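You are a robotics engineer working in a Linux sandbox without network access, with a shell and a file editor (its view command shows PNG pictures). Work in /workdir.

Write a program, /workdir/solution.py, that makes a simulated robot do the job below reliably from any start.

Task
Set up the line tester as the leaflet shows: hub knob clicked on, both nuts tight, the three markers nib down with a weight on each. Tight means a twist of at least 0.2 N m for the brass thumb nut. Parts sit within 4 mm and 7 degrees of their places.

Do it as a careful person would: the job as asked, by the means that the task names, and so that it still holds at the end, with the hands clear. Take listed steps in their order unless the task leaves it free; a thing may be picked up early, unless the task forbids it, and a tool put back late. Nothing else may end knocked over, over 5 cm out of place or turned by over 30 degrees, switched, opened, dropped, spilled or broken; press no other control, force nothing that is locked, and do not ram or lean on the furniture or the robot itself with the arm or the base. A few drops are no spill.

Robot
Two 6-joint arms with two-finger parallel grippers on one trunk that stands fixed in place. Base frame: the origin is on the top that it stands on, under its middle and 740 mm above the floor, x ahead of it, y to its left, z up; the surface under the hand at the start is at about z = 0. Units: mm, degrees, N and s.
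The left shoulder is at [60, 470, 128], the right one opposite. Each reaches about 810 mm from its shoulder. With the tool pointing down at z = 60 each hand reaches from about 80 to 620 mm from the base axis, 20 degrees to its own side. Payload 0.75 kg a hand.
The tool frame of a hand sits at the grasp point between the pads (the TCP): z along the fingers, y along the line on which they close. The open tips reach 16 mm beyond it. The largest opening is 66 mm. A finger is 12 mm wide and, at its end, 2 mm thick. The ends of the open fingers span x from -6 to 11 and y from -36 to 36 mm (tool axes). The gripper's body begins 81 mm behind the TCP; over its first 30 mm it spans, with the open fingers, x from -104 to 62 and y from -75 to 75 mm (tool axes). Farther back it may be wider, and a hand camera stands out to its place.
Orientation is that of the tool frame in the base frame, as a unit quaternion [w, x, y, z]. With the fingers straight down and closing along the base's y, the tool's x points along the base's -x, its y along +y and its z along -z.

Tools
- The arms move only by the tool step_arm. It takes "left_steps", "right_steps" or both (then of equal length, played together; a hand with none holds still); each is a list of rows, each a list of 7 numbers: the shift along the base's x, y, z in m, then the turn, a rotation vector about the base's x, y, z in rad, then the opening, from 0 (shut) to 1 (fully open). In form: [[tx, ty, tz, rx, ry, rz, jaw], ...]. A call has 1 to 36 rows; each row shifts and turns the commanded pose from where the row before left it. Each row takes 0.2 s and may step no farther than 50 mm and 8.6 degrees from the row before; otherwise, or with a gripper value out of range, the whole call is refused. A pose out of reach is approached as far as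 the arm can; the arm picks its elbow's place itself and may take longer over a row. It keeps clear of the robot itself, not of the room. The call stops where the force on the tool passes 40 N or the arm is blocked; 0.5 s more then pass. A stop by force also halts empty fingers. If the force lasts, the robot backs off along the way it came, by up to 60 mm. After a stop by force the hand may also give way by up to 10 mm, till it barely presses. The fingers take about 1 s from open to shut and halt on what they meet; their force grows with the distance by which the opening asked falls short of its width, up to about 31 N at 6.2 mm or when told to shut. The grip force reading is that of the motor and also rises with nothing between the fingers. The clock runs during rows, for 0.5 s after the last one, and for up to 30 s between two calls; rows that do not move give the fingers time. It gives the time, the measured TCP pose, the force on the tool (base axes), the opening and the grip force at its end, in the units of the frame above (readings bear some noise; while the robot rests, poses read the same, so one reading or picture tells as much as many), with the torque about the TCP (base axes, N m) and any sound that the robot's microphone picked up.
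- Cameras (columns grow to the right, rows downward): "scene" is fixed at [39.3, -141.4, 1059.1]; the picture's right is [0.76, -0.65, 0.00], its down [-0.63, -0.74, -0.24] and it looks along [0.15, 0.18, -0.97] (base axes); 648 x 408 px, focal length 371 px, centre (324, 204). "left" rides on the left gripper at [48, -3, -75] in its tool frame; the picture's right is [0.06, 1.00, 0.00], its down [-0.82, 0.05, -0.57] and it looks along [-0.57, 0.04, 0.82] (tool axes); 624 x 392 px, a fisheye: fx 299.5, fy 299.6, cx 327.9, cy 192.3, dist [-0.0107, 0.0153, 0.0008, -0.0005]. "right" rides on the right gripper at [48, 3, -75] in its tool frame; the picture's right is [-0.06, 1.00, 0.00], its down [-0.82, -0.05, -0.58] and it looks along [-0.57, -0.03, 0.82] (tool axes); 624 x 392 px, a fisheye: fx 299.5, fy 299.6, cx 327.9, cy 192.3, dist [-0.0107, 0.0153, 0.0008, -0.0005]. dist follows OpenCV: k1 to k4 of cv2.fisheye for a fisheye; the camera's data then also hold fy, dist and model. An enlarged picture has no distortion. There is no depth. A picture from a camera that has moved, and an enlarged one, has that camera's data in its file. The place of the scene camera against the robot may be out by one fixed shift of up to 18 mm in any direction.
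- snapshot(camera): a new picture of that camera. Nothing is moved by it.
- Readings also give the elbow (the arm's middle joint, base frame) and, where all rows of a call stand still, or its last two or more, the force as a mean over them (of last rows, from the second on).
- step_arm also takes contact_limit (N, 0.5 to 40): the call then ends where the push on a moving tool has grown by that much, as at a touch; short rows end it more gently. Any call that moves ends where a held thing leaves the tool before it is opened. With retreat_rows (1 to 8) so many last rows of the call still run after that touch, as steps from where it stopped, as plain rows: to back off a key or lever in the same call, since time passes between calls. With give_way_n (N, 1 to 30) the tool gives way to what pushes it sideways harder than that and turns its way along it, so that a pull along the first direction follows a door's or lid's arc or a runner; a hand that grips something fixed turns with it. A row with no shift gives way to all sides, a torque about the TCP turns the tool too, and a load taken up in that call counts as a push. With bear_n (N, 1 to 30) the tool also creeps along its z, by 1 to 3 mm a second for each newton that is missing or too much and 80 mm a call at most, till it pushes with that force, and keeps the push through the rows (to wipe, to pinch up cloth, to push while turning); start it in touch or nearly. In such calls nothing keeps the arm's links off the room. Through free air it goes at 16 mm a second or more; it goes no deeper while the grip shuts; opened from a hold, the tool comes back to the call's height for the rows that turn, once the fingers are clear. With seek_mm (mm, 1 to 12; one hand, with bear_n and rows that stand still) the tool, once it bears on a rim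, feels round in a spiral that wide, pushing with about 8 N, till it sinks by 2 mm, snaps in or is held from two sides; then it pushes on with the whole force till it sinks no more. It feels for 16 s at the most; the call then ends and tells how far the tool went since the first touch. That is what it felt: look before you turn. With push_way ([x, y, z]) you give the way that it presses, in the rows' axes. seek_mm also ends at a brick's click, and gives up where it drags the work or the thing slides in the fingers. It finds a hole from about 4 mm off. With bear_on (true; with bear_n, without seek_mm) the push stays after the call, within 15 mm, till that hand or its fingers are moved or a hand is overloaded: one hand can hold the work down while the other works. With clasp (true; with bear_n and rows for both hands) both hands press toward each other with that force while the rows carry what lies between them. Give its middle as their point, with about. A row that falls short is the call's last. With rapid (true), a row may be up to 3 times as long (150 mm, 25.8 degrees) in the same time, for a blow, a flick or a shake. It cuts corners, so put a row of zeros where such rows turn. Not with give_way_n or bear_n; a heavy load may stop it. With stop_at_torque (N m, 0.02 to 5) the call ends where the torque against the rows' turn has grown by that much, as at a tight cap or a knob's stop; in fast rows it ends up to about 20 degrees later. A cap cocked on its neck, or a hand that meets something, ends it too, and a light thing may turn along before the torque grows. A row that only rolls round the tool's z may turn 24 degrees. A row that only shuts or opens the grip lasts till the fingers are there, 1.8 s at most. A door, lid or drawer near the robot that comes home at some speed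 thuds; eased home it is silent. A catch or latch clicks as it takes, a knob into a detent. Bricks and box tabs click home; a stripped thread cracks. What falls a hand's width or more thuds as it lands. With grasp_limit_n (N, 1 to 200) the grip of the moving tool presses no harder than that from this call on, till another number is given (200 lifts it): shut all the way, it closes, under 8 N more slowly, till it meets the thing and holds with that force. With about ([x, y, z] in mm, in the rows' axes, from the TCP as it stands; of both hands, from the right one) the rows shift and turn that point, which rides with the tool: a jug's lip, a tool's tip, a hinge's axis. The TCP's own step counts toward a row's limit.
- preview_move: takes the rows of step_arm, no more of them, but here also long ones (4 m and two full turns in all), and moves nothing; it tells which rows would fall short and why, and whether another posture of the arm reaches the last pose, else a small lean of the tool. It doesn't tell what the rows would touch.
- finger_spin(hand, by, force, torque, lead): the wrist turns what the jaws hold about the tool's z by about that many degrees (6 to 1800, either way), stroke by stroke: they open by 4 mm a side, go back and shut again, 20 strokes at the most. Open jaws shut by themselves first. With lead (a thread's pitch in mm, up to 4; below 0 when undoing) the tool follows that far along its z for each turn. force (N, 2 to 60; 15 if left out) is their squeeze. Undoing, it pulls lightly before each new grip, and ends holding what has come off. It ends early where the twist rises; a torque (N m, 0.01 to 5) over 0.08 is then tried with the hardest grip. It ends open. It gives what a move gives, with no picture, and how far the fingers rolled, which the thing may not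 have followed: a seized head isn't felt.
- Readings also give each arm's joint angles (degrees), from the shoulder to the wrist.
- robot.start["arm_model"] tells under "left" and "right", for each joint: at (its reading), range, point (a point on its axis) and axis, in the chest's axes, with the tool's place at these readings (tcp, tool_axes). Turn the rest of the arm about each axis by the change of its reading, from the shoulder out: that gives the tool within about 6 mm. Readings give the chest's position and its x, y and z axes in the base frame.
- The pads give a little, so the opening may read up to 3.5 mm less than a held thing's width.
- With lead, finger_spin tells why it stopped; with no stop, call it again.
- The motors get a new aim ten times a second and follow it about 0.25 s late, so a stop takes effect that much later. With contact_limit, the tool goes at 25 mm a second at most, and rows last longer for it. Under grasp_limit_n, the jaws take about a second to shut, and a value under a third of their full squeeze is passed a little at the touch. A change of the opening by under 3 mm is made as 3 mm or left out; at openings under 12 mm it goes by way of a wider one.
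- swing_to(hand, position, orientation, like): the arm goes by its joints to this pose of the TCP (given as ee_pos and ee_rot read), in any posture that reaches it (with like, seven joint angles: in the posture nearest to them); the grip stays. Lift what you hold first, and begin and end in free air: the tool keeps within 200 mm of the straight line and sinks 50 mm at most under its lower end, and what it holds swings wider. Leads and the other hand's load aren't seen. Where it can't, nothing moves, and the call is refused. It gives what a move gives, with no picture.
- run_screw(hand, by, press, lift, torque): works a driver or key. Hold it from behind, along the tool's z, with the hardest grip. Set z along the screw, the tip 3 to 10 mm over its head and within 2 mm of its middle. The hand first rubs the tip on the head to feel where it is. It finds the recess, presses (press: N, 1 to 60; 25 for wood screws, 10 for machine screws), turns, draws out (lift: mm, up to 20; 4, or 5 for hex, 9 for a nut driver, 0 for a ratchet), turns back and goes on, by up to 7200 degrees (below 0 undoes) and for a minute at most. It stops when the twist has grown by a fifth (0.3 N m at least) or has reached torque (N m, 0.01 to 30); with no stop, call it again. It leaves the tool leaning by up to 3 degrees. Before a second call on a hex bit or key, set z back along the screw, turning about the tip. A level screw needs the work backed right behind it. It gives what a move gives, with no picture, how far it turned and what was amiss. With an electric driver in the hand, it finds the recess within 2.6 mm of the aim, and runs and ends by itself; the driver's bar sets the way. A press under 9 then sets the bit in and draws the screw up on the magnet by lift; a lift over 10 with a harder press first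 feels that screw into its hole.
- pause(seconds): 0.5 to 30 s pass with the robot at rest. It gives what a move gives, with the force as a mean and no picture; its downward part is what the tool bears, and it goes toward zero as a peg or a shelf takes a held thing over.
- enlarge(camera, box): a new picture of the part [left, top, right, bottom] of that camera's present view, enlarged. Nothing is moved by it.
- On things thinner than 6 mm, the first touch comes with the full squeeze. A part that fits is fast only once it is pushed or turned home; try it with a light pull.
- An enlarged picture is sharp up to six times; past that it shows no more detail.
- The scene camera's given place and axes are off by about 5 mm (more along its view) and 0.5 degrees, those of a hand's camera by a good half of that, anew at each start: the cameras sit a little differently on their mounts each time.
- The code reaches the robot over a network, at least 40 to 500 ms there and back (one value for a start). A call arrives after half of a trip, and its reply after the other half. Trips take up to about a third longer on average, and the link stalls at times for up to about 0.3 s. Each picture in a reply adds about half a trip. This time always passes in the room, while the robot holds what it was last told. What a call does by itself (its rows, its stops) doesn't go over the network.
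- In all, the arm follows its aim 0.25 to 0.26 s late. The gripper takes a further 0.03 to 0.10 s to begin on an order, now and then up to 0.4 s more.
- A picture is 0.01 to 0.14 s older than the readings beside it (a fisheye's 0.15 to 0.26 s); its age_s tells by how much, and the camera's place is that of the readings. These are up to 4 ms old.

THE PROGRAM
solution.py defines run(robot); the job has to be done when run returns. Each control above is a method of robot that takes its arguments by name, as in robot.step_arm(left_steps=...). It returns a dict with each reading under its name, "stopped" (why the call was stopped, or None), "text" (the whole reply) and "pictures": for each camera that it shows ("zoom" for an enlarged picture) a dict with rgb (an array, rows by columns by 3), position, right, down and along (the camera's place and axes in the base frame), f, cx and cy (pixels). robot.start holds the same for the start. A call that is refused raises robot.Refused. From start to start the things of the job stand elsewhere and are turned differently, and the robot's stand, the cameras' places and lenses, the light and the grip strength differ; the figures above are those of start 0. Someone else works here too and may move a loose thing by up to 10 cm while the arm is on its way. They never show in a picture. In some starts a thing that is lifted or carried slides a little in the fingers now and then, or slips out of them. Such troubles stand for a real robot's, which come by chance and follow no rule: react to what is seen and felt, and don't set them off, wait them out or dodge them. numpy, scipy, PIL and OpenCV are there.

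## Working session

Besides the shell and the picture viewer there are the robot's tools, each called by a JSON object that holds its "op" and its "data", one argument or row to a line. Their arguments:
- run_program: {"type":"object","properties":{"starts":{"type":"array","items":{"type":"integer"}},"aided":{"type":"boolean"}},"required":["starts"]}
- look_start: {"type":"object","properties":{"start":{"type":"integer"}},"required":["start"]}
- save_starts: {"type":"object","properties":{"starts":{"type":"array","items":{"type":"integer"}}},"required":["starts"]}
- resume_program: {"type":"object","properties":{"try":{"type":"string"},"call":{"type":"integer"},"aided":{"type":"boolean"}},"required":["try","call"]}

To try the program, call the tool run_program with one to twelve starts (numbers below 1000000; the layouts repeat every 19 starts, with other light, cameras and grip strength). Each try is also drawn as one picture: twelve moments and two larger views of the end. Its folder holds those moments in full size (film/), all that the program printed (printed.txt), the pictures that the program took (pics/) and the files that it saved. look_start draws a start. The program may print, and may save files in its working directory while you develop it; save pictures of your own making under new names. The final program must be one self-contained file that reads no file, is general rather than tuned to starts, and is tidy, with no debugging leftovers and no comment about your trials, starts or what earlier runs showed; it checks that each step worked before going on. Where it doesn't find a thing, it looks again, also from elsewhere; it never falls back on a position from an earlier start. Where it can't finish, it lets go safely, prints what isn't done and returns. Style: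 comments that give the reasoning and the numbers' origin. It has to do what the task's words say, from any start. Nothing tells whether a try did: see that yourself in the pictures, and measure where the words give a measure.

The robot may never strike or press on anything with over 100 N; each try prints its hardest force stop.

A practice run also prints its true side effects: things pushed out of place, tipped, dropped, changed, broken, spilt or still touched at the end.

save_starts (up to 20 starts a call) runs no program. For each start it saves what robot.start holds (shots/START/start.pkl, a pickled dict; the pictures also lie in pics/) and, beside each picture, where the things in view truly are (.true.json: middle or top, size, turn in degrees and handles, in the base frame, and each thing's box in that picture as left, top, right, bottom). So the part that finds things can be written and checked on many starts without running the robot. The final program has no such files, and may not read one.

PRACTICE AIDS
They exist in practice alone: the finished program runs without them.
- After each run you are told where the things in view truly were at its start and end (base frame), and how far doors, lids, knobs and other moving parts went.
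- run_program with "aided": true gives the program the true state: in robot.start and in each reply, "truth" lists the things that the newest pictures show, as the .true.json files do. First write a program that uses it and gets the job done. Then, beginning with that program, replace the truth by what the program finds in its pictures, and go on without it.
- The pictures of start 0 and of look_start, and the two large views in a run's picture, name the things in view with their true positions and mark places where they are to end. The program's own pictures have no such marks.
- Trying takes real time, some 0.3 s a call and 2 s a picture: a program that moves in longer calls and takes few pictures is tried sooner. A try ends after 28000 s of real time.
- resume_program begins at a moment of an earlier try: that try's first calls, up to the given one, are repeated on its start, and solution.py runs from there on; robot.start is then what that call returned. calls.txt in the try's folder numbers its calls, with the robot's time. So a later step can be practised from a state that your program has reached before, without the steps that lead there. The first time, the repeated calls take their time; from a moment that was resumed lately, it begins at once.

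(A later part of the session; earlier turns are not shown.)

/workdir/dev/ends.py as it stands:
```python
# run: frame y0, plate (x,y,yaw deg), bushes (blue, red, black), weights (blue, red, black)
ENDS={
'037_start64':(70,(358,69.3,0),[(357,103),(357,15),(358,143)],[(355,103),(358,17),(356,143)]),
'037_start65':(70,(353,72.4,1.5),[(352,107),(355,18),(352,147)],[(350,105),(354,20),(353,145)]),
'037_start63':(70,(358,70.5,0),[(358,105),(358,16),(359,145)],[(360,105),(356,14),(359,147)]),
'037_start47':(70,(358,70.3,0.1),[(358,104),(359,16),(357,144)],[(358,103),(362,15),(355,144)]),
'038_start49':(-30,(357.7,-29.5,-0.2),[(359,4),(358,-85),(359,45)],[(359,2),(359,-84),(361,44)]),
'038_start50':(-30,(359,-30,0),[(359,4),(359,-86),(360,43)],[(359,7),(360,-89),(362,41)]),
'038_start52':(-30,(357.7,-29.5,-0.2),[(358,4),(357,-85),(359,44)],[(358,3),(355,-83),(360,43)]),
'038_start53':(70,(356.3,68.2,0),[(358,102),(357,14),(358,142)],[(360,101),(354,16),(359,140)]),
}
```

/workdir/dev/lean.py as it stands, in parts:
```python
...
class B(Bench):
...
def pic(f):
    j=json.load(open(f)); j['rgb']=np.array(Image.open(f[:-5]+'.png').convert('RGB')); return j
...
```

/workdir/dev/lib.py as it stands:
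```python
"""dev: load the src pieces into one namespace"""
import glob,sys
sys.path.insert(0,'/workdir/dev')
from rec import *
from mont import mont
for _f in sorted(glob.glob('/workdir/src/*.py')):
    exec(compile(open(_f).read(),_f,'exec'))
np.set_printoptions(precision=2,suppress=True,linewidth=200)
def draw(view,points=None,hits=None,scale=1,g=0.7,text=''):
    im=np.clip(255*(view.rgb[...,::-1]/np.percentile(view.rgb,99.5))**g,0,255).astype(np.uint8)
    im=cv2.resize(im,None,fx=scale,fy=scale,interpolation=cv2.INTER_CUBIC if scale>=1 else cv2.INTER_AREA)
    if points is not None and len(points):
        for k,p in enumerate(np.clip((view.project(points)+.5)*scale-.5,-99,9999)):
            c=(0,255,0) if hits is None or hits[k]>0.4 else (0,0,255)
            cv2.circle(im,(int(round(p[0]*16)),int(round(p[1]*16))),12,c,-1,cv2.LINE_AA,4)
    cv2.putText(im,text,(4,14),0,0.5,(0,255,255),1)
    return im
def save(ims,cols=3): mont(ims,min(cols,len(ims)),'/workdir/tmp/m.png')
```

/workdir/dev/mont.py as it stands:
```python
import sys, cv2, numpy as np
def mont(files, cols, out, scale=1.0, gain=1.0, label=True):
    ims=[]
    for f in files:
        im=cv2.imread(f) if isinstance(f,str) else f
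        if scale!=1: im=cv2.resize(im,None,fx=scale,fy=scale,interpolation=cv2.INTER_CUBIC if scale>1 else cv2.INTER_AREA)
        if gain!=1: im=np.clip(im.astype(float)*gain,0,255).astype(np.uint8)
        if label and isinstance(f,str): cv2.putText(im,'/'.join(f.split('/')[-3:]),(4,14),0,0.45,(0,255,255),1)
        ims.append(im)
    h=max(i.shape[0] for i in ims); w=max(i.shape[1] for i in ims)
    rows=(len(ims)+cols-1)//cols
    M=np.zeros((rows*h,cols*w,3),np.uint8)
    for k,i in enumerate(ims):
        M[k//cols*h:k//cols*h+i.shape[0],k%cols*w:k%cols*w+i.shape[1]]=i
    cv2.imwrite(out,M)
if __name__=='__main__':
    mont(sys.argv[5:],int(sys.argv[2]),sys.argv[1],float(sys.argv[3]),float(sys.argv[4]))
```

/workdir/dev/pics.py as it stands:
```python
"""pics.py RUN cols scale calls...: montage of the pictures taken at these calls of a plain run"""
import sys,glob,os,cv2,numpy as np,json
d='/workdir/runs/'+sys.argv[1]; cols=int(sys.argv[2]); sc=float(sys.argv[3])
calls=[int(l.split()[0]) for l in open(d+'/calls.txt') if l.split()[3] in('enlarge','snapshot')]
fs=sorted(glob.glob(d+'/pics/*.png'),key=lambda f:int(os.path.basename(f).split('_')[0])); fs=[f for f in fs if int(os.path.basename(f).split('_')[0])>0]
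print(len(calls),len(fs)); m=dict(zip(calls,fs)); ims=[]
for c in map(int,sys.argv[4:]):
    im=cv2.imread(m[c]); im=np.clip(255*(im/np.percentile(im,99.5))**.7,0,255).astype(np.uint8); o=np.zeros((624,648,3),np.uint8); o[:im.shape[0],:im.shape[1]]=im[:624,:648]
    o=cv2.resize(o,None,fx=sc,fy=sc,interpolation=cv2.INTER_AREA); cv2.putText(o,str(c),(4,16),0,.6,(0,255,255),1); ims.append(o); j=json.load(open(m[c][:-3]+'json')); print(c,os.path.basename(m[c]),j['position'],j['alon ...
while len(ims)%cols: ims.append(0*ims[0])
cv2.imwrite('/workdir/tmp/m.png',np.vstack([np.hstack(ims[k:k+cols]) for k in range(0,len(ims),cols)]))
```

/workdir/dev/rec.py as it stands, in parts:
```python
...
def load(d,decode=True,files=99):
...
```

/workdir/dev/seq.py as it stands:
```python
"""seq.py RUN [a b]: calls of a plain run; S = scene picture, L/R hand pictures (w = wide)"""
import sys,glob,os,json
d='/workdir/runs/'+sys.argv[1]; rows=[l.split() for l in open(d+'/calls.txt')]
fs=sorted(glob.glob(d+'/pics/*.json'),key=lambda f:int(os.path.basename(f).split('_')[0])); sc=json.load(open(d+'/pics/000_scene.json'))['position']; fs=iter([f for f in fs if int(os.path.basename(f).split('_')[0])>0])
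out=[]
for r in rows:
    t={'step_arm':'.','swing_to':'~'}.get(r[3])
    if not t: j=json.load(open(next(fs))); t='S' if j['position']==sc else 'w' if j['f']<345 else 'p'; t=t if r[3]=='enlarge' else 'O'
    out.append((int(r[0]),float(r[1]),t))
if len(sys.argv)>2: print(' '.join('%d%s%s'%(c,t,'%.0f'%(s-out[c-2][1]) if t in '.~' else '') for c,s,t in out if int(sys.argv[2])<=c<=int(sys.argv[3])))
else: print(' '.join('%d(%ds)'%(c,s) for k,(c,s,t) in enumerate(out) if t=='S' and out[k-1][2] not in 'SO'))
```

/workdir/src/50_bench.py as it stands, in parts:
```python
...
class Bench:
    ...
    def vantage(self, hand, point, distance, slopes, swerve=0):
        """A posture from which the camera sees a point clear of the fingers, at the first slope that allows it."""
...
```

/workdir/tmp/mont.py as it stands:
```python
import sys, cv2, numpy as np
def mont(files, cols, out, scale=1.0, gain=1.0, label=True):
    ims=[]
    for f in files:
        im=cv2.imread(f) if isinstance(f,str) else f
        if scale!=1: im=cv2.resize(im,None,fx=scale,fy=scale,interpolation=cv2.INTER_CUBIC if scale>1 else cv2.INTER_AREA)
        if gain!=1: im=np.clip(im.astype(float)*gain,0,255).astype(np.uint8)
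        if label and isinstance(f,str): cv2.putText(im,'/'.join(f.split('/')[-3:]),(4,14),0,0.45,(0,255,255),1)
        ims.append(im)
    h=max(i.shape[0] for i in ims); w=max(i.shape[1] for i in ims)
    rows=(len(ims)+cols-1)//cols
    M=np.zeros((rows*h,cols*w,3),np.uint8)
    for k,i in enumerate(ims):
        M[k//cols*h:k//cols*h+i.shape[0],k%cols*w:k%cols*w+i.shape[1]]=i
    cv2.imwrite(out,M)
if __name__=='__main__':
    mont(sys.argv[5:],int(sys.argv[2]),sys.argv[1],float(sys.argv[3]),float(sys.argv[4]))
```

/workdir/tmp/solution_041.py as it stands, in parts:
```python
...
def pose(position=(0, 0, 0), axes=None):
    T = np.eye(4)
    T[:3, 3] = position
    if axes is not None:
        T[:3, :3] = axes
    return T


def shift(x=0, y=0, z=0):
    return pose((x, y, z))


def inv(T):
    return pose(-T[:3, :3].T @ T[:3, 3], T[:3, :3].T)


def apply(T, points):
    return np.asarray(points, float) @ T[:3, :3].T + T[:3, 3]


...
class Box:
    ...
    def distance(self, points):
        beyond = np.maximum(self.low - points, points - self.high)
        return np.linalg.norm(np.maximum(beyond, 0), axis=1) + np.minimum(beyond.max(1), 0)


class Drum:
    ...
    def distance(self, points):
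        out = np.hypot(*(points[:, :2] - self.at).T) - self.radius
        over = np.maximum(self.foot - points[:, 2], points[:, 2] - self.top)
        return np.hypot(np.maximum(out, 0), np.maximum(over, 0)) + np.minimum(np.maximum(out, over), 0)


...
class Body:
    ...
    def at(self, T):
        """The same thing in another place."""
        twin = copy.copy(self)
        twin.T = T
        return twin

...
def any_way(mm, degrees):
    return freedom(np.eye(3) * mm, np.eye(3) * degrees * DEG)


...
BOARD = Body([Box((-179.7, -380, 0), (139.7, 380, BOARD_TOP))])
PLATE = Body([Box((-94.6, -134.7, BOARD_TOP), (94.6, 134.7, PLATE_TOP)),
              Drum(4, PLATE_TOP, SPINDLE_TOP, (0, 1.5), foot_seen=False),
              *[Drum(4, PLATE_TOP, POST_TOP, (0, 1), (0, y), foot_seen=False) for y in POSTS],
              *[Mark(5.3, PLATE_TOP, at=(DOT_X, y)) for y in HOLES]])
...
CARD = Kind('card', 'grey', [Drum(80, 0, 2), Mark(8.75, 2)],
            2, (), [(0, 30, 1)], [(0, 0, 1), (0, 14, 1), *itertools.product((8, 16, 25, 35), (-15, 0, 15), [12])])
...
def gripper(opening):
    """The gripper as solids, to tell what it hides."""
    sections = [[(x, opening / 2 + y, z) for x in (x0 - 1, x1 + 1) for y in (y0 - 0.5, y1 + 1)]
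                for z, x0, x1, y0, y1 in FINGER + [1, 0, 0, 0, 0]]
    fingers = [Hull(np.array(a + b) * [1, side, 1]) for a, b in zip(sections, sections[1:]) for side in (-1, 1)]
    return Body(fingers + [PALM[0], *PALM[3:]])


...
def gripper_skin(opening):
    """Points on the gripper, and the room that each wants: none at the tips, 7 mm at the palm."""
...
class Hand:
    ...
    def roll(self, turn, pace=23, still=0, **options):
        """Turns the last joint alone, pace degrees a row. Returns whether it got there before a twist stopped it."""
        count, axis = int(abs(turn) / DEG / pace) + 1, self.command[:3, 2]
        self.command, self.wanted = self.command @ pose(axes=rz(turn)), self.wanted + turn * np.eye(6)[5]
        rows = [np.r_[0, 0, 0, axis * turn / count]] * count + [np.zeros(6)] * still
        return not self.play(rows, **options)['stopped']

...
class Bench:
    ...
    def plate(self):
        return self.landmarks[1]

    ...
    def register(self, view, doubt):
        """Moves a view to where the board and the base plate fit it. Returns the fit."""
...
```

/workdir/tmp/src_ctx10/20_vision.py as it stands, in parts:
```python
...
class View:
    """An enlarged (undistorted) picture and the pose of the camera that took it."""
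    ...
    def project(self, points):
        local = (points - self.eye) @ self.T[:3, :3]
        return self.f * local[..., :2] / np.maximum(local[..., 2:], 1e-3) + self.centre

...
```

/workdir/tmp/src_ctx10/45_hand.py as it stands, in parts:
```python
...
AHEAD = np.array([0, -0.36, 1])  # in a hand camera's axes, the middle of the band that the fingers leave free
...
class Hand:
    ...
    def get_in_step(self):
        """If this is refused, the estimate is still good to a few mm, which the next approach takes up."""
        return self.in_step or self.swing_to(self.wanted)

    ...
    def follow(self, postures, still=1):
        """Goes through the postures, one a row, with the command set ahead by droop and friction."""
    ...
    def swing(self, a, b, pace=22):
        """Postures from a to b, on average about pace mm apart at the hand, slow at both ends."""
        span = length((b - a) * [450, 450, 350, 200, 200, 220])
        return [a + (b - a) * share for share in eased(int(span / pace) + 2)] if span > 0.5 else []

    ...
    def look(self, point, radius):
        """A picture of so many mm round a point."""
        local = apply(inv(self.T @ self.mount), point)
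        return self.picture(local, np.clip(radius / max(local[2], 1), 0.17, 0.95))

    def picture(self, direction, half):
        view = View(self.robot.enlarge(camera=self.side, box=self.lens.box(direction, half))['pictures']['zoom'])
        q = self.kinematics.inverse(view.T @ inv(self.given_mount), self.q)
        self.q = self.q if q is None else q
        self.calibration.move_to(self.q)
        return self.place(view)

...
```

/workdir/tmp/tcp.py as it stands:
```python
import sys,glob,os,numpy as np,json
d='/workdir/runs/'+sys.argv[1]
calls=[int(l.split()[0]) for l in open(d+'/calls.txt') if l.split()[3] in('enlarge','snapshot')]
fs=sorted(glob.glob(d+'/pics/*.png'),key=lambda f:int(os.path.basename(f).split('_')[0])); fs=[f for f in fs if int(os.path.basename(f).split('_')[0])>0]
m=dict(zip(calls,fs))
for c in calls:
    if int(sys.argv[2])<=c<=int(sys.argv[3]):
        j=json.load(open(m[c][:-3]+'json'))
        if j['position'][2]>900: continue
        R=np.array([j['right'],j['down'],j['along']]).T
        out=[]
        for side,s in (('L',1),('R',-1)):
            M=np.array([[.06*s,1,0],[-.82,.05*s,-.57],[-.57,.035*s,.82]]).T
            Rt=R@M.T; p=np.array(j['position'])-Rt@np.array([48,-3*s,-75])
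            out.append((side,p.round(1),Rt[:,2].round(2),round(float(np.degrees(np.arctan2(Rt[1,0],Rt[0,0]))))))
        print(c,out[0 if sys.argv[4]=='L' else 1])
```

View /workdir/runs/043_start76/film.png

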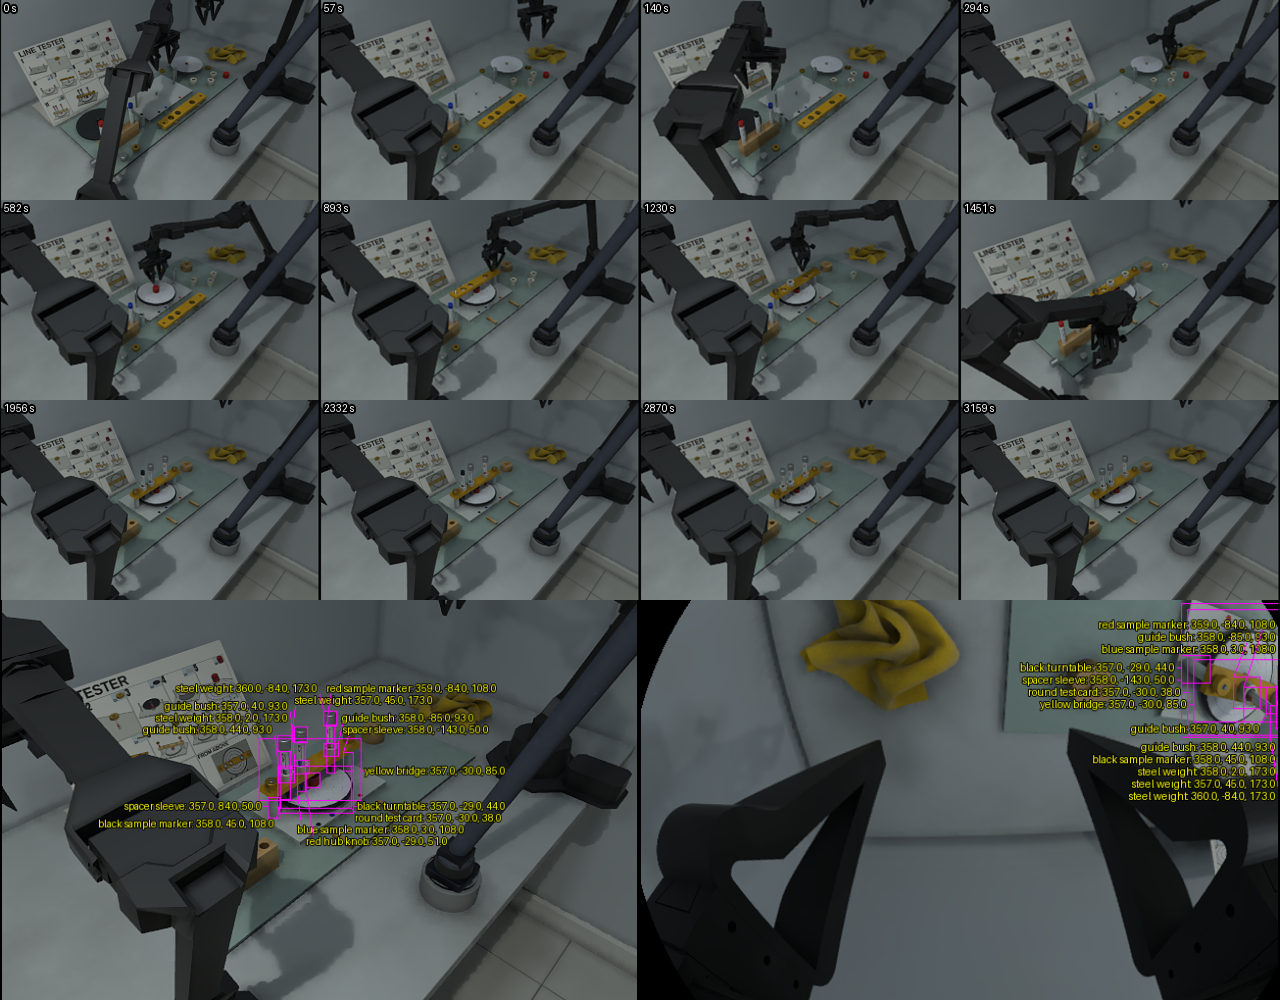

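```bash
cd /workdir && for a in "750 766" "843 858" "936 951" "1028 1043" "1121 1137" "1216 1265"; do python3 dev/seq.py 043_start76 $a; python3 tmp/tcp.py 043_start76 $a L | uniq -f1; done; echo; python3 dev/seq.py 043_start83 90 120; python3 tmp/tcp.py 043_start83 90 120 R | uniq -f1; cat src/60_plan.py src/40_arm.py
```

```text
750.2 751.1 752.3 753p 754.21 755.5 756w 757p 758.3 759.3 760.1 761.2 762~1 763.6 764S 765.7 766w
753 ('L', array([348.9, -82.8, 213. ]), array([ 0.74, -0.43, -0.51]), -36)
756 ('L', array([153.6, 343.5,  59.6]), array([-0.17, -0.  , -0.98]), 179)
764 ('L', array([-189.2,  523.2,  627.7]), array([ 0.69, -0.72, -0.05]), -94)
766 ('L', array([ 234.9, -152.7,  245.7]), array([ 0.02, -0.08, -1.  ]), -129)
843.16 844w 845p 846.8 847.5 848w 849p 850.7 851w 852p 853.20 854.2 855~1 856.8 857S 858.7
844 ('L', array([178. , 351.5, 128.5]), array([-0.2 , -0.08, -0.97]), 18)
848 ('L', array([119.7, 305. , 119.9]), array([ 0.28,  0.33, -0.9 ]), -132)
851 ('L', array([155.9, 343.2, 131.8]), array([-0.,  0., -1.]), 159)
857 ('L', array([-189.2,  523.2,  627.7]), array([ 0.69, -0.72, -0.05]), -94)
936.16 937w 938p 939.8 940.5 941w 942p 943.7 944w 945p 946.21 947.2 948~1 949.8 950S 951.7
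937 ('L', array([177.7, 350.8, 128.3]), array([-0.2 , -0.08, -0.97]), 18)
941 ('L', array([118.8, 305.7, 119. ]), array([ 0.28,  0.33, -0.9 ]), -132)
944 ('L', array([156. , 343.2, 131.4]), array([-0.,  0., -1.]), 158)
950 ('L', array([-189.2,  523.2,  627.7]), array([ 0.69, -0.72, -0.05]), -94)
1028.16 1029w 1030p 1031.8 1032.5 1033w 1034p 1035.7 1036w 1037p 1038.18 1039.2 1040~1 1041.6 1042S 1043.7
1029 ('L', array([177.6, 350.4, 129.8]), array([-0.2 , -0.08, -0.97]), 19)
1033 ('L', array([119.7, 304.7, 120.5]), array([ 0.28,  0.34, -0.9 ]), -132)
1036 ('L', array([155.7, 342.8, 132.5]), array([ 0.,  0., -1.]), 159)
1042 ('L', array([-189.2,  523.2,  627.7]), array([ 0.69, -0.72, -0.05]), -94)
1121.17 1122.2 1123w 1124p 1125.9 1126.5 1127w 1128p 1129.7 1130w 1131p 1132.22 1133.2 1134~1 1135.8 1136S 1137.7
1123 ('L', array([127.8, 335.9, 128.9]), array([ 0.23,  0.05, -0.97]), -166)
1127 ('L', array([181.5, 384.8, 117.5]), array([-0.25, -0.34, -0.9 ]), 54)
1130 ('L', array([154.4, 340.2, 131. ]), array([ 0.01,  0.01, -1.  ]), 89)
1136 ('L', array([-189.2,  523.2,  627.7]), array([ 0.69, -0.72, -0.05]), -94)
1216.18 1217w 1218p 1219.8 1220.5 1221w 1222p 1223.7 1224w 1225p 1226.25 1227.1 1228w 1229p 1230.3 1231.2 1232.2 1233.3 1234p 1235.6 1236w 1237p 1238.3 1239.2 1240.2 1241.3 1242p 1243.9 1244.3 1245w 1246p 1247.3 1248.2 1249.2 1250.3 1251p 1252.8 1253.1 1254w 1255p 1256p 1257.3 1258.3 1259.2 1260.1 1261.2 1262.3 1263p 1264.7 1265S
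1217 ('L', array([176.9, 351.1, 127.4]), array([-0.2 , -0.08, -0.97]), 18)
1221 ('L', array([119.1, 305.3, 118.5]), array([ 0.28,  0.34, -0.9 ]), -132)
1224 ('L', array([155.3, 343.5, 131.1]), array([-0.,  0., -1.]), 159)
1228 ('L', array([147. , 341.1,  59.5]), array([ 0.  ,  0.27, -0.96]), 0)
1234 ('L', array([146.9, 339. ,  56.5]), array([ 0.01,  0.26, -0.96]), 0)
1236 ('L', array([203.2, 105.5,  48. ]), array([ 0., -0., -1.]), 43)
1242 ('L', array([209.7, 111.4,  65.3]), array([ 0.02,  0.02, -1.  ]), 42)
1245 ('L', array([211.3, 109.4,  72. ]), array([ 0.37,  0.35, -0.86]), -136)
1251 ('L', array([212.3, 111.1,  64.2]), array([ 0.37,  0.35, -0.86]), -138)
1254 ('L', array([352.7,  38.5, 210.8]), array([-0.43, -0.75, -0.5 ]), -124)
1263 ('L', array([360.7,  52. , 210.6]), array([-0.44, -0.74, -0.51]), -123)
1265 ('L', array([-189.2,  523.2,  627.7]), array([ 0.69, -0.72, -0.05]), -94)

90S 91.36 92w 93p 94.8 95.7 96w 97p 98.8 99.2 100w 101p 102.22 103.8 104.1 105w 106p 107.2 108.2 109.2 110.2 111.2 112.2 113.1 114.2 115~1 116.8 117.1 118S 119.8 120w
90 ('R', array([143.5, 697.5, 741.1]), array([ 0.25, -0.93, -0.26]), -62)
92 ('R', array([245.3, 529.2, 131.3]), array([-0.01, -0.48, -0.88]), 89)
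96 ('R', array([224.5, 439.7, 133.5]), array([-0.1 ,  0.13, -0.98]), -62)
100 ('R', array([225.5, 467.9, 139.9]), array([-0.01, -0.08, -1.  ]), 159)
105 ('R', array([ 409.8, -101.2,   58.9]), array([-0.14, -0.27, -0.95]), -104)
118 ('R', array([143.5, 697.5, 741.1]), array([ 0.25, -0.93, -0.26]), -62)
120 ('R', array([218.3, -51.5, 247.1]), array([-0.09, -0.03, -0.99]), -108)
# ---------------------------------------------------------------------------
# Planning: which hand takes a part, how, and where it is set down in between.
# ---------------------------------------------------------------------------

SPARE = 10  # the jaws open this much wider than a part: five times the hand's error on each side
# The card is wider than the jaws, so it is pinched 7 mm inside its rim. The jaws come on at one
# opening, and let it down onto the turntable at another, the widest that clears the turntable.
CARD_GRIP, CARD_TAKE, CARD_LEAVE = 73, 22, 40


@functools.lru_cache(None)
def holds(kind):
    """Poses of a part in the tool's frame: its axis crosses the pads, at every 10 degrees from straight above on.

    A small part that lies where its sides are out of reach can still be had by its ends; the
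    fingertips then go past its hole, to 2.5 mm from its far side.
    """
    spins = (90, -90) if kind is BRIDGE else (0,)
    deep = np.r_[PAD[:2], TIP[2] + 2.5 - kind.width / 2]
    endwise = [pose(deep, rot(side * 90 * DEG * X)) @ pose(-kind.middle) for side in (-1, 1) if kind.size < 40]
    return [pose(PAD * (Z if kind is NUT and not pitch else 1), ry((180 + pitch) * DEG) @ rz(spin * DEG))
            @ shift(z=-grip) for pitch in range(0, 360, 10) for grip in kind.grips for spin in spins] + endwise


def suits(hand, kind, hold):
    """Whether a part can be mounted in a hold.

    A nut is spun about the tool's z. A weight must find its marker by sight alone, so the camera
    has to look down within 46 degrees.
    """
    return hold is holds(NUT)[0] if kind is NUT else kind is not WEIGHT or (inv(hold) @ hand.mount)[2, 2] < -0.69


def rim_grip(side, pitch=0):
    """The tool's pose on the card's rim, pointing at its middle, with the camera on one side."""
    return pose((-CARD_GRIP, 0, 1), ry((90 + pitch) * DEG) @ rz(side * 90 * DEG)) @ pose(-PAD)


def backward(tool):
    """The level direction in which a slanting tool is drawn back."""
    return -unit(tool[:3, 2] * [1, 1, 0])


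class Planner:
    def __init__(self, bench):
        self.bench = bench
        self.failed = []  # tool poses at which something went wrong

    def reach(self, hand, tools, near, slack=0):
        """The cost of keeping near the joints' stops or a failed pose along these poses, and their postures."""
        postures = []
        for tool in tools:
            near = hand.calibration.joints_for(tool, near, 1)
            postures.append(near)
            if hand.kinematics.room(near) < 3 - slack:
                return np.inf, None
        room = min(map(hand.kinematics.room, postures))
        shunned = sum(np.exp(-length(difference(tools[0], T) / (50, 50, 150, 0.5, 0.5, 0.5)) ** 2) for T in self.failed)
        # With the elbow nearly straight, a part that swivels by 2 degrees in the fingers can't be brought there.
        stretch = np.exp((29 - min(q[2] for q in postures) / DEG) / 5)
        return 4 * np.exp(-room / 6) + 12 * stretch + 0.1 * (abs(near[3]) + abs(near[5])) + 3 * shunned, postures

    def squeeze(self, hand, q, offsets, opening, obstacles, slack):
        """The cost of coming near to things, with the hand in a posture and shifted from there."""
        points, room = hand.skin(q, opening)
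        points, room = np.vstack([points + offset for offset in offsets]), np.tile(room, len(offsets))
        gaps = self.bench.gaps(points, room, obstacles)
        return 3 * np.exp(-gaps / 2.5).sum() if gaps.min() > 0.4 - slack else np.inf

    def roomiest(self, hand, options, *setting):
        """The cost and tool pose of the best option: (cost so far, posture, tool pose, offsets on its way in)."""
        best = np.inf, None
        for cost, q, tool, offsets in sorted(options, key=lambda option: option[0]):
            if cost + 0.4 < best[0] and cost + self.squeeze(hand, q, offsets[:1], *setting) < best[0]:
                cost += self.squeeze(hand, q, offsets, *setting)
                best = min(best, (cost, tool), key=lambda entry: entry[0])
        return best

    def station(self, hand, part, T, hold, rise, slack=0):
        """The best turn about a part's axis from which to hold it at T: the cost and the tool's pose.

        slack (mm, and degrees at the joints) is given up once the part is held, since no hold is quite as planned.
        """
        options = []
        for spin in range(0, 1 if part.kind is BRIDGE else 360, 15):
            tool = T @ pose(axes=rz(spin * DEG)) @ inv(hold)
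            if tool[2, 2] < 0.04 * slack - 0.42 and abs(tool[2, 1]) < 0.3 + 0.05 * slack:
                cost, postures = self.reach(hand, (tool, shift(z=rise) @ tool), hand.REST, slack)
                # A steep tool is steadier, and a camera that looks down sees more of the board.
                cost += 2.5 * (1 + tool[2, 2]) + 3 * abs(tool[2, 1]) + 3 * abs(hold[1, 2])
                cost += 1 + (tool @ hand.mount)[2, 2]
                if postures:
                    options.append((cost, postures[0], tool, np.outer((0, 14, 30), Z)))
        obstacles = self.bench.things(part) + self.bench.furniture + [part.at(T)]
        return self.roomiest(hand, options, min(OPEN, span(part, hold) + SPARE), obstacles, slack)

    def card_station(self, hand, T, grips, opening, left_out, slack=0):
        """The best side from which to hold the card at T, in one of these grips."""
        options = []
        for heading, (rank, grip) in itertools.product(range(0, 360, 6), enumerate(grips)):
            tool = T @ pose(axes=rz(heading * DEG)) @ grip
            back = backward(tool)
            offsets = [-3 * Z, 15 * back, 30 * back, 25 * Z]
            cost, postures = self.reach(hand, (tool, pose(30 * back) @ tool, shift(z=70) @ tool), hand.LEVEL, slack)
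            if postures:
                options.append((cost + 1.2 * rank, postures[0], tool, offsets))
        obstacles = [body for body in self.bench.things() + self.bench.furniture if body not in left_out]
        return self.roomiest(hand, options, opening, obstacles, slack)

    def card_place(self, hand, seat, hold, left_out, slack=0):
        """The fingers' rail reaches 75 mm under the card, so the card goes on tilted, far rim first."""
        grips = [pose((0, 0, 80 * np.sin(tilt * DEG)), ry(tilt * DEG)) @ inv(hold) for tilt in (10.5, 12, 13.5, 15)]
        return self.card_station(hand, seat, grips, CARD_LEAVE, left_out, slack)

    def card_leg(self, card, seat, left_out=()):
        """Cost, hand, hold and the tool's pose at the pick."""
        legs = []
        for hand, side in itertools.product(self.bench.hands, (-1, 1)):
            grips, hold = [rim_grip(side, pitch) for pitch in (14, 24, 28, 32, 36, 43, 50)], inv(rim_grip(side))
            cost, tool = self.card_station(hand, card.T, grips, CARD_TAKE, [card, *left_out])
            if tool is not None:
                legs.append((cost + self.card_place(hand, seat, hold, [card, *left_out])[0], hand, hold, tool))
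        return min(legs, key=lambda leg: leg[0], default=(np.inf,))

    def stations(self, part, T, rise, slack=0, mounting=False):
        """For each hand and hold with which a part can be had at T, the cost and the tool's pose."""
        found = {(hand, k): self.station(hand, part, T, hold, rise, slack) for hand in self.bench.hands
                 for k, hold in enumerate(holds(part.kind)) if not mounting or suits(hand, part.kind, hold)}
        return {key: entry for key, entry in found.items() if entry[1] is not None}

    def free_spots(self, part, wishes):
        """For each wished point, a level and roomy place near it."""
        bench = self.bench
        spots = apply(bench.frame, list(itertools.product(range(-240, 130, 12), range(-432, 433, 12), [0])))
        rim = circle(part.size + 10, 0, 8)[0]
        around = np.array([bench.heights(spots + step, bench.landmarks + bench.holders[:len(HOLDERS)]) for step in rim])
        spots = (spots + around[0][:, None] * Z)[(np.ptp(around, axis=0) < 1) & (around[0] < BOARD_TOP + 1)]
        room = np.min([body.distance(spots + 15 * Z) for body in bench.things(part)[2:] + bench.furniture[1:]], axis=0)
        spots, room = spots[room > part.size + 10], np.minimum(room[room > part.size + 10], 55 + part.size)
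        best = {np.argmax(room - 0.2 * np.linalg.norm(spots - wish, axis=1)) for wish in wishes if len(spots)}
        return spots[list(best)]

    def free_places(self, part, lying):
        """Poses in which a part could be set down, near where it is or where both arms reach."""
        stances = [] if part.kind in MARKERS.values() else [(0, 0)]
        stances += [(90, heading) for heading in range(0, 360, 45) if lying]
        wishes = [part.centre, *(np.array([260, y, 0]) for y in (0, -110, 110))]
        return [resting(part.kind, tilt * DEG, heading * DEG, spot)
                for spot in self.free_spots(part, wishes) for tilt, heading in stances]

    def first_leg(self, part, seat, rise, slack=0):
        """Cost, hand, hold, the tool's pose at the pick, and the part's next place on its way to the seat.

        A part that neither hand can take there in one hold is set down on the way, standing or
        lying, and taken anew: that passes it to the other hand, or turns it over.
        """
        toppled = bool(part.T[2, 2] < 0.5)
        starts = [part.T] + [end_for_end(part).T] * (part.kind in (RING, SLEEVE) and toppled)
        picks = [self.stations(part, T, self.bench.rise(part), slack) for T in starts]
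        onward = [(0, seat, self.stations(part, seat, rise, slack, mounting=True))]

        def best_leg(*places):
            legs = [(4 + rest + cost + there[key][0], key[0], holds(part.kind)[key[1]], tool, T)
                    for stations in places for rest, T, there in onward
                    for key, (cost, tool) in stations.items() if key in there]
            return min(legs, key=lambda leg: leg[0], default=(np.inf,))

        easiest = min((cost for stations in picks for cost, _ in stations.values()), default=np.inf)
        if best_leg(*picks)[0] > 10 + easiest:
            stops = [(T, self.stations(part, T, 35)) for T in self.free_places(part, toppled)]
            for _ in range(2):
                onward = onward[:1] + [(best_leg(stations)[0], T, stations) for T, stations in stops]
        return best_leg(*picks)
# ---------------------------------------------------------------------------
# The arm: kinematics, what its readings truly mean, and its moves.
# ---------------------------------------------------------------------------

UPPER_ARM, FOREARM, HAND = np.array([59.55, 0, 300]), 300.0, 199.7  # from robot.start['arm_model']


class Kinematics:
    """Waist, shoulder, elbow, forearm roll, wrist pitch and tool roll, signed as on the right arm."""

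    def __init__(self, start, side):
        model = start['arm_model'][side]
        self.shoulder = np.round(np.add(start['chest position'], model['point'][1]))
        self.signs = np.array([1, 0, 0, 1, 0, 1]) * (np.sign(model['axis'][0][2]) - 1) + 1
        self.limits = np.sort(np.delete(model['range'], 2, axis=0) * self.signs[:, None]) * DEG

    def from_reading(self, degrees):
        return np.delete(degrees, 2) * self.signs * DEG

    def to_reading(self, q):
        return np.insert(q * self.signs / DEG, 2, 0).tolist()

    def chain(self, q, longer=(0, 0)):
        """Elbow, wrist and tool pose."""
        R = rz(q[0]) @ ry(q[1])
        elbow = self.shoulder + R @ (UPPER_ARM + longer[0] * Z)
        R = R @ ry(q[2])
        wrist = elbow + R[:, 2] * (FOREARM + longer[1])
        R = R @ rz(q[3]) @ ry(q[4]) @ rz(q[5])
        return elbow, wrist, pose(wrist + R[:, 2] * HAND, R)

    def forward(self, q):
        return self.chain(q)[2]

    def inverse(self, T, near=None):
        """Joint angles for a tool pose, or None out of reach. The wrist bends down, or as in near."""
        wrist = T[:3, 3] - T[:3, 2] * HAND - self.shoulder
        upper, crook = np.hypot(UPPER_ARM[0], UPPER_ARM[2]), np.arctan2(UPPER_ARM[0], UPPER_ARM[2])
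        cosine = (wrist @ wrist - upper ** 2 - FOREARM ** 2) / (2 * upper * FOREARM)
        if abs(cosine) > 1:
            return None
        waist, elbow = np.arctan2(wrist[1], wrist[0]), np.arccos(cosine)
        lean = (np.arctan2(np.hypot(wrist[0], wrist[1]), wrist[2])
                - np.arctan2(FOREARM * np.sin(elbow), upper + FOREARM * cosine))
        M = (rz(waist) @ ry(lean + elbow)).T @ T[:3, :3]
        q = np.array([waist, lean - crook, elbow + crook, np.arctan2(M[1, 2], M[0, 2]),
                      np.arccos(np.clip(M[2, 2], -1, 1)), np.arctan2(M[2, 1], -M[2, 0])])
        if near is not None and near[4] < 0:
            q = q * [1, 1, 1, 1, -1, 1] + np.pi * np.array([0, 0, 0, 1, 0, 1])
        return q if near is None else near + (q - near + np.pi) % (2 * np.pi) - np.pi

    def room(self, q):
        """Degrees to the nearest joint stop, to a straight elbow or to a straight wrist."""
        if q is None:
            return -99.0
        stops = min((q - self.limits[:, 0]).min(), (self.limits[:, 1] - q).min())
        return min(stops / DEG, (q[2] / DEG - 24) * 0.6, abs(q[4]) / DEG - 14)


class Calibration:
    """Where the tool truly is for a given reading: a Kalman filter fed by the hand's camera.

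    The state: six joint offsets, the sag of shoulder, elbow and wrist, two link lengths, the
    arm's place against the tester, the tool's seat on the wrist, and a local rest that is
    forgotten as the arm moves on.
    """

    LOCAL = np.r_[[0.7] * 3, [0.15 * DEG] * 3]
    DOUBT = np.r_[[2.5 * DEG] * 6, [0.7 * DEG] * 3, 3, 3, 12, 12, 2, [1] * 3, [0.4 * DEG] * 3, LOCAL]

    def __init__(self, kinematics):
        self.kinematics, self.where = kinematics, None
        self.state, self.covariance = np.zeros(len(self.DOUBT)), np.diag(self.DOUBT ** 2)

    def lasting_state(self):
        return np.r_[self.state[:20], np.zeros(6)]

    def true_pose(self, q, state=None):
        s = self.state if state is None else state
        sag = s[6:9] * [np.sin(q[1] + 0.2) + 0.6 * np.sin(q[1] + q[2]), np.sin(q[1] + q[2]),
                        np.cos(q[1] + q[2]) * np.sin(q[4]) + np.sin(q[1] + q[2]) * np.cos(q[3]) * np.cos(q[4])]
        T = self.kinematics.chain(q + s[:6] + [0, sag[0], sag[1], 0, sag[2], 0], s[9:11])[2]
        T = pose(s[11:14]) @ T @ pose(s[14:17], rot(s[17:20]))
        return twist(s[20:], T[:3, 3]) @ T

    def upper_arm(self, q):
        waist, lean = q[:2] + self.state[:2]
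        return pose(self.kinematics.shoulder + self.state[11:14], rz(waist) @ ry(lean))

    def joints_for(self, T, near=None, rounds=3):
        """The joint readings at which the tool truly has this pose, or None out of reach."""
        aim = T
        for _ in range(rounds):
            q = self.kinematics.inverse(aim, near)
            if q is None:
                return None
            aim = aim @ inv(self.true_pose(q)) @ T
        return self.kinematics.inverse(aim, q)

    def move_to(self, q):
        kept = 1.0 if self.where is None else np.exp(-length((q - self.where) * [1, 1, 1, 0.5, 0.5, 0.3]) / 0.6)
        scale = np.r_[np.ones(20), np.full(6, kept)]
        self.state, self.where = self.state * scale, q
        self.covariance = self.covariance * np.outer(scale, scale)
        self.covariance[20:, 20:] += np.diag(self.LOCAL ** 2) * (1.03 - kept ** 2)

    def rates(self, q):
        T = self.true_pose(q)
        return np.array([difference(self.true_pose(q, self.state + step), T) / step.max()
                         for step in np.diag(self.DOUBT * 1e-3)]).T

    def doubt(self, q):
        """The expected error of the tool's pose, as the freedom of a fit."""
        H = self.rates(q)
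        return np.linalg.cholesky(H @ self.covariance @ H.T).T

    def learn(self, q, seen, spread):
        before = self.state
        spread = spread + np.diag(np.r_[[0.1] * 3, [0.02 * DEG] * 3] ** 2)
        for _ in range(3):
            H = self.rates(q)
            gain = self.covariance @ H.T @ np.linalg.inv(H @ self.covariance @ H.T + spread)
            self.state = before + gain @ (difference(seen, self.true_pose(q)) + H @ (self.state - before))
        rest = np.eye(len(before)) - gain @ H
        self.covariance = rest @ self.covariance @ rest.T + gain @ spread @ gain.T


class Lens:
    """Turns a wanted field of view into the box that enlarge takes."""

    def __init__(self, picture):
        self.focal = np.array([picture['f'], picture.get('fy', picture['f'])])
        self.centre = np.array([picture['cx'], picture['cy']])
        self.size = np.array(np.shape(picture['rgb'])[1::-1])
        self.fisheye = picture.get('model') == 'fisheye'

    def box(self, direction, half):
        """A flat box about a direction in the camera's axes; the picture comes back taller."""
        middle = direction[:2] / max(direction[2], 0.2 * length(direction))
        flat = middle + np.array([[-half, 0], [0, 0], [half, 0]])
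        if self.fisheye:
            radius = np.linalg.norm(flat, axis=1, keepdims=True) + 1e-9
            flat = flat * np.arctan(radius) / radius
        pixels = flat * self.focal + self.centre
        row = np.clip((pixels[:, 1].min() + pixels[:, 1].max()) / 2, 1, self.size[1] - 1)
        left = np.clip(pixels[0, 0], 0, self.size[0] - 40)
        right = np.clip(pixels[2, 0], left + 40, self.size[0])
        return [int(round(v)) for v in (left, row - 1, right, row + 1)]
```

```bash
cd /workdir && sed -n 104,118p runs/043_start83/calls.txt | tr '\n' ';'; python3 dev/seq.py 043_start83 190 235; python3 tmp/tcp.py 043_start83 196 235 R | uniq -f1;  python3 dev/seq.py 037_start64 90 122; python3 tmp/tcp.py 037_start64 100 119 R | uniq -f1; python3 dev/pics.py 043_start83 2 1 105 106 | cut -c1-70
```

```text
104 220.6 s step_arm;105 220.7 s enlarge;106 220.9 s enlarge;107 223.3 s step_arm;108 225.7 s step_arm;109 228.1 s step_arm;110 230.5 s step_arm;111 232.9 s step_arm;112 235.3 s step_arm;113 236.4 s step_arm;114 238.4 s step_arm;115 239.2 s swing_to;116 247.1 s step_arm;117 248.2 s step_arm;118 248.3 s enlarge;190p 191.5 192O 193S 194S 195S 196S 197.34 198w 199p 200.8 201.7 202w 203p 204.8 205.2 206w 207p 208.22 209.8 210.1 211w 212p 213.2 214.2 215.2 216.2 217.1 218.1 219.2 220.2 221p 222.8 223.8 224.4 225w 226p 227.4 228.2 229.2 230.2 231.2 232.1 233.1 234.2 235p
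196 ('R', array([143.5, 697.5, 741.1]), array([ 0.25, -0.93, -0.26]), -62)
198 ('R', array([243.6, 529.1, 127.4]), array([-0.01, -0.48, -0.88]), 88)
202 ('R', array([224.3, 438.5, 128.6]), array([-0.1 ,  0.13, -0.98]), -62)
206 ('R', array([223.9, 467.4, 135.6]), array([-0.01, -0.09, -0.99]), 158)
211 ('R', array([ 412. , -111.3,   58.1]), array([ 0.07,  0.37, -0.93]), 71)
221 ('R', array([ 411.7, -100. ,   59.7]), array([ 0.05,  0.36, -0.93]), 72)
225 ('R', array([324.6,  46.6,  78. ]), array([ 0.28,  0.21, -0.94]), 27)
235 ('R', array([351.5,  61.6,  68.6]), array([ 0.23,  0.19, -0.95]), 28)
90S 91S 92S 93S 94.33 95w 96p 97.8 98.7 99w 100p 101.8 102.2 103w 104p 105.14 106.8 107w 108p 109.3 110.2 111.1 112.2 113.2 114p 115.4 116.1 117.2 118~1 119.7 120S 121.8 122w
100 ('R', array([227.6, 440.5, 132. ]), array([-0.12,  0.13, -0.98]), -56)
103 ('R', array([229.6, 470.3, 138.2]), array([ 0.02, -0.08, -1.  ]), 165)
107 ('R', array([ 406.6, -100.3,   64.8]), array([-0.04,  0.07, -0.99]), -92)
114 ('R', array([409.6, -97. ,  58.4]), array([-0.05,  0.05, -1.  ]), -92)
314 314
105 124_zoom.png [406.8, -124.8, 144.7] [0.0442, 0.2983, -0.9534]
106 125_zoom.png [406.8, -124.8, 144.7] [0.0442, 0.2983, -0.9534]
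```

View /workdir/tmp/m.png

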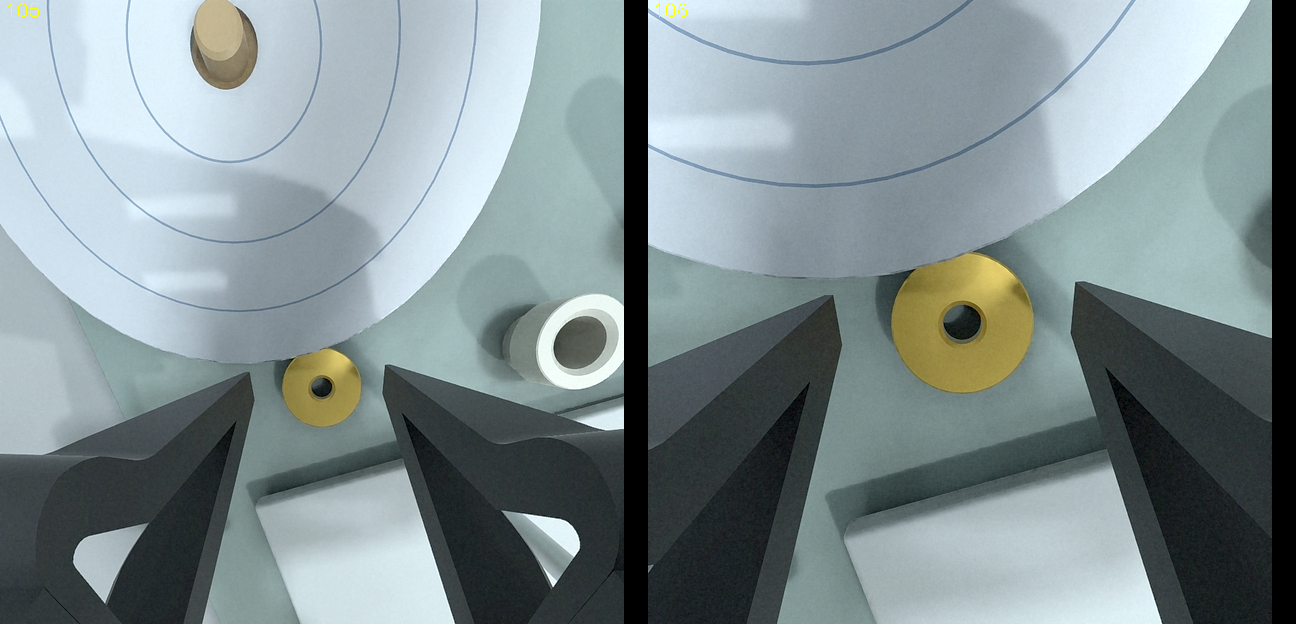

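```bash
cd /workdir && cat > solution.py <<'E'
import sys; sys.path.insert(0,'/workdir/dev')
from lib import *
def run(robot):
    s=robot.start
    print({k:s[k] for k in s if k.startswith('right_')})
    robot.start['pictures']={c:robot.snapshot(camera=c)['pictures'][c] for c in ('left','right','scene')}
    robot.start.setdefault('arm_model',pickle.load(open('/workdir/shots/0/start.pkl','rb'))['arm_model'])
    b=Bench(robot); R,L=b.hands; ims=[]
    v=View(robot.start['pictures']['scene']); c=v.project(np.array([400,-80,80.]))
    ims.append(draw(View(robot.enlarge(camera='scene',box=[int(c[0]-80),int(c[1]-50),int(c[0]+80),int(c[1]+50)])['pictures']['zoom'])))
    ims.append(draw(R.picture(AHEAD*[1,0,1],.95)))
    for sw in (0,-25):
        q=b.vantage(L,np.array([390,-70,80.]),330,(35,45),sw)
        if q is None: continue
        L.get_in_step(); L.follow(L.swing(L.wanted,q),3); ims.append(draw(L.look(np.array([390,-70,80.]),130)))
    save(ims,2)
E
```

```text
(no output)
```

{"op": "resume_program", "data": {
  "try": "043_start83",
  "call": 112
}}

```text
start 83: the program ran to its end; ended at 248 s after 10 calls; force stops 0; side effects: lt base is still touched; picture: runs/044_start83/film.png
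truly, at the start (base frame, mm): 
truly, at the end (base frame, mm): 
{'right_ee_pos': [412.1, -99.3, 45.2], 'right_ee_rot': [-0.135, -0.61, 0.779, -0.062], 'right_wrist_force': [8.9, 4.7, 32.3], 'right_mean force': [9.04, 4.51, 32.84], 'right_ft_torque': [1.53, 1.97, -0.18], 'right_grip_width': 42.2, 'right_grip_force': 0.0, 'right_joint angles': [48.1, 50.8, 0.0, 45.9, -4.3, 99.8, -28.2], 'right_elbow': [239.9, -269.0, 271.0]}
```

View /workdir/tmp/m.png

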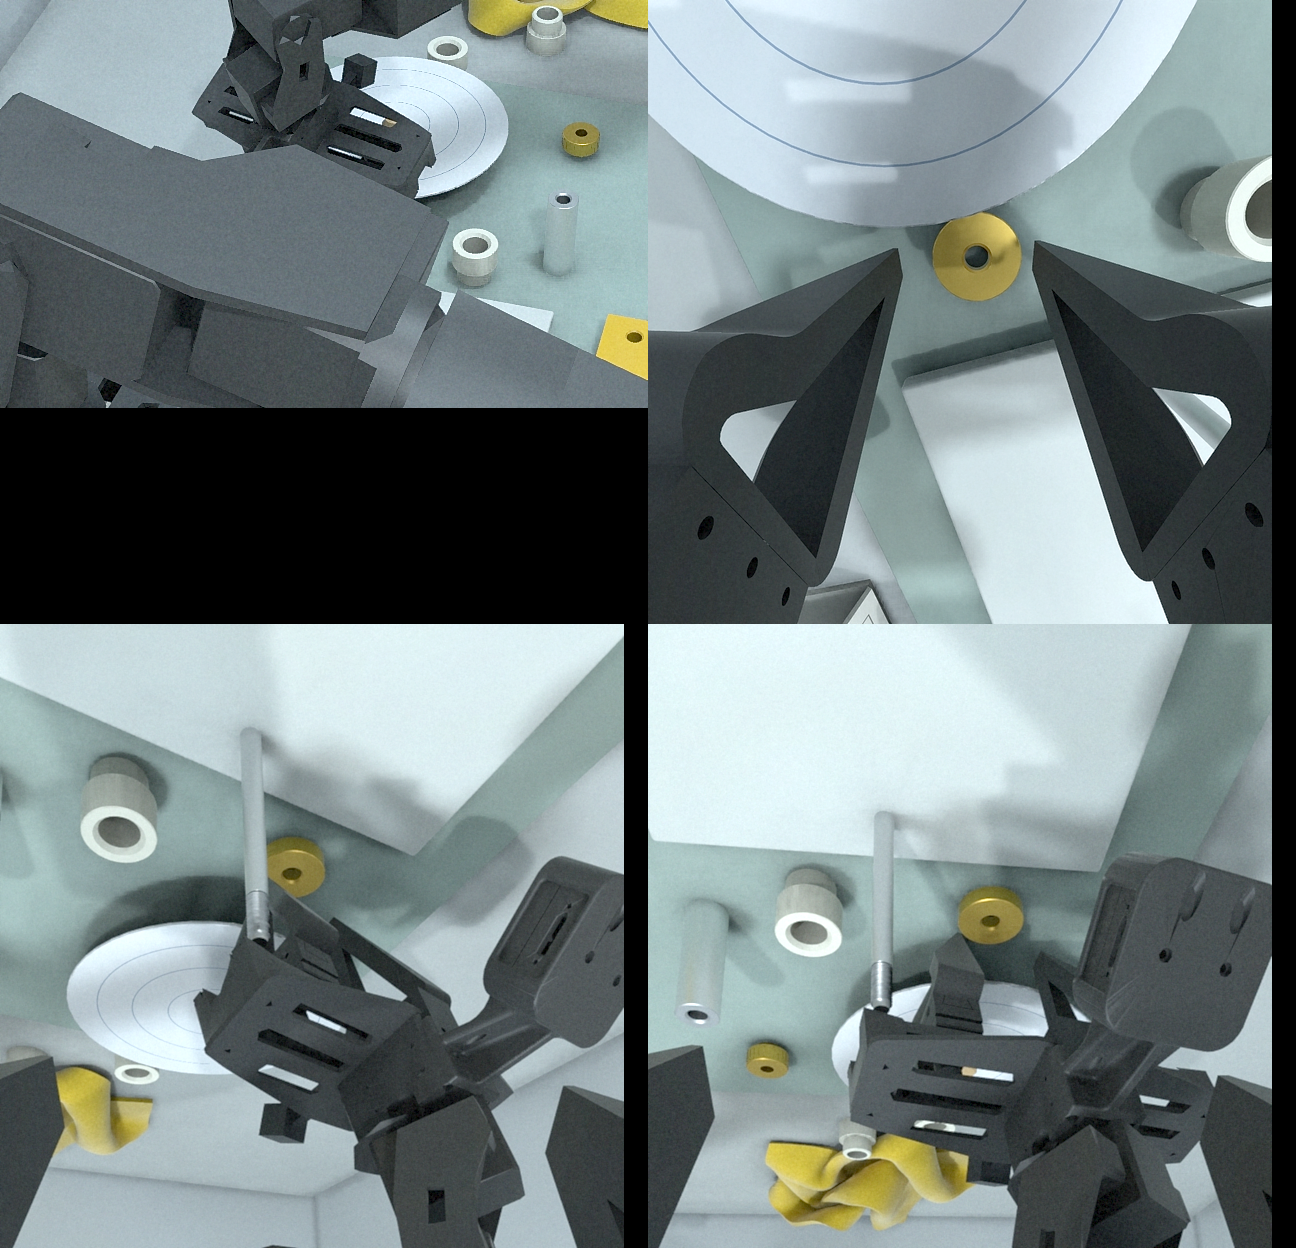

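```bash
cd /workdir && cp tmp/solution_041.py solution.py && cat > tmp/p1.py <<'E'
from lean import *
b=B(); b.frame=shift(359,70,0); b.landmarks=[BOARD.at(b.frame),PLATE.at(b.frame)]; b.holders=[]; b.parts=[CARD.at(shift(409,-200,39))]
for f in sorted(glob.glob('/workdir/runs/044_start83/pics/*.json')): print(f[-16:],json.load(open(f))['position'])
v=View(pic(sorted(glob.glob('/workdir/runs/044_start83/pics/*zoom.json'))[1])); given=v.T
T=pose([412.1,-99.3,45.2],Rotation.from_quat(np.roll([-0.135,-0.61,0.779,-0.062],-1)).as_matrix()); v.screens=[gripper(42).at(T)]
fit=b.register(v,(v.eye,any_way(8,3))); print(fit.share)
T=v.T@inv(given)@T; print(T); post=apply(inv(T),[359,-44,109]); print('post top in tool',post)
pts,room=gripper_skin(42); print(len(pts))
for dz in (0,-5,-10,-15,-20): print(dz,(b.plate.distance(apply(T,pts)+dz*Z)-room).min())
E
dev/py tmp/p1.py
```

```text
cs/135_left.json [278.4, 466.3, 382.1]
s/136_right.json [409.3, -122.8, 131.9]
s/137_scene.json [128.1, 755.5, 806.9]
cs/138_zoom.json [128.1, 755.5, 806.9]
cs/139_zoom.json [409.3, -122.8, 131.9]
cs/142_zoom.json [249.3, 158.6, 268.8]
cs/144_zoom.json [358.7, 198.4, 267.9]
0.897843730866916
[[ -0.22  -0.97  -0.07 417.61]
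 [ -0.92   0.23  -0.32 -89.63]
 [  0.33  -0.    -0.94  46.68]
 [  0.     0.     0.     1.  ]]
post top in tool [ -8.43  67.41 -69.17]
572
0 6.826930286071276
-5 2.3077008523655618
-10 -1.335850533541855
-15 -2.1678010243830332
-20 -2.1678010243830332
```

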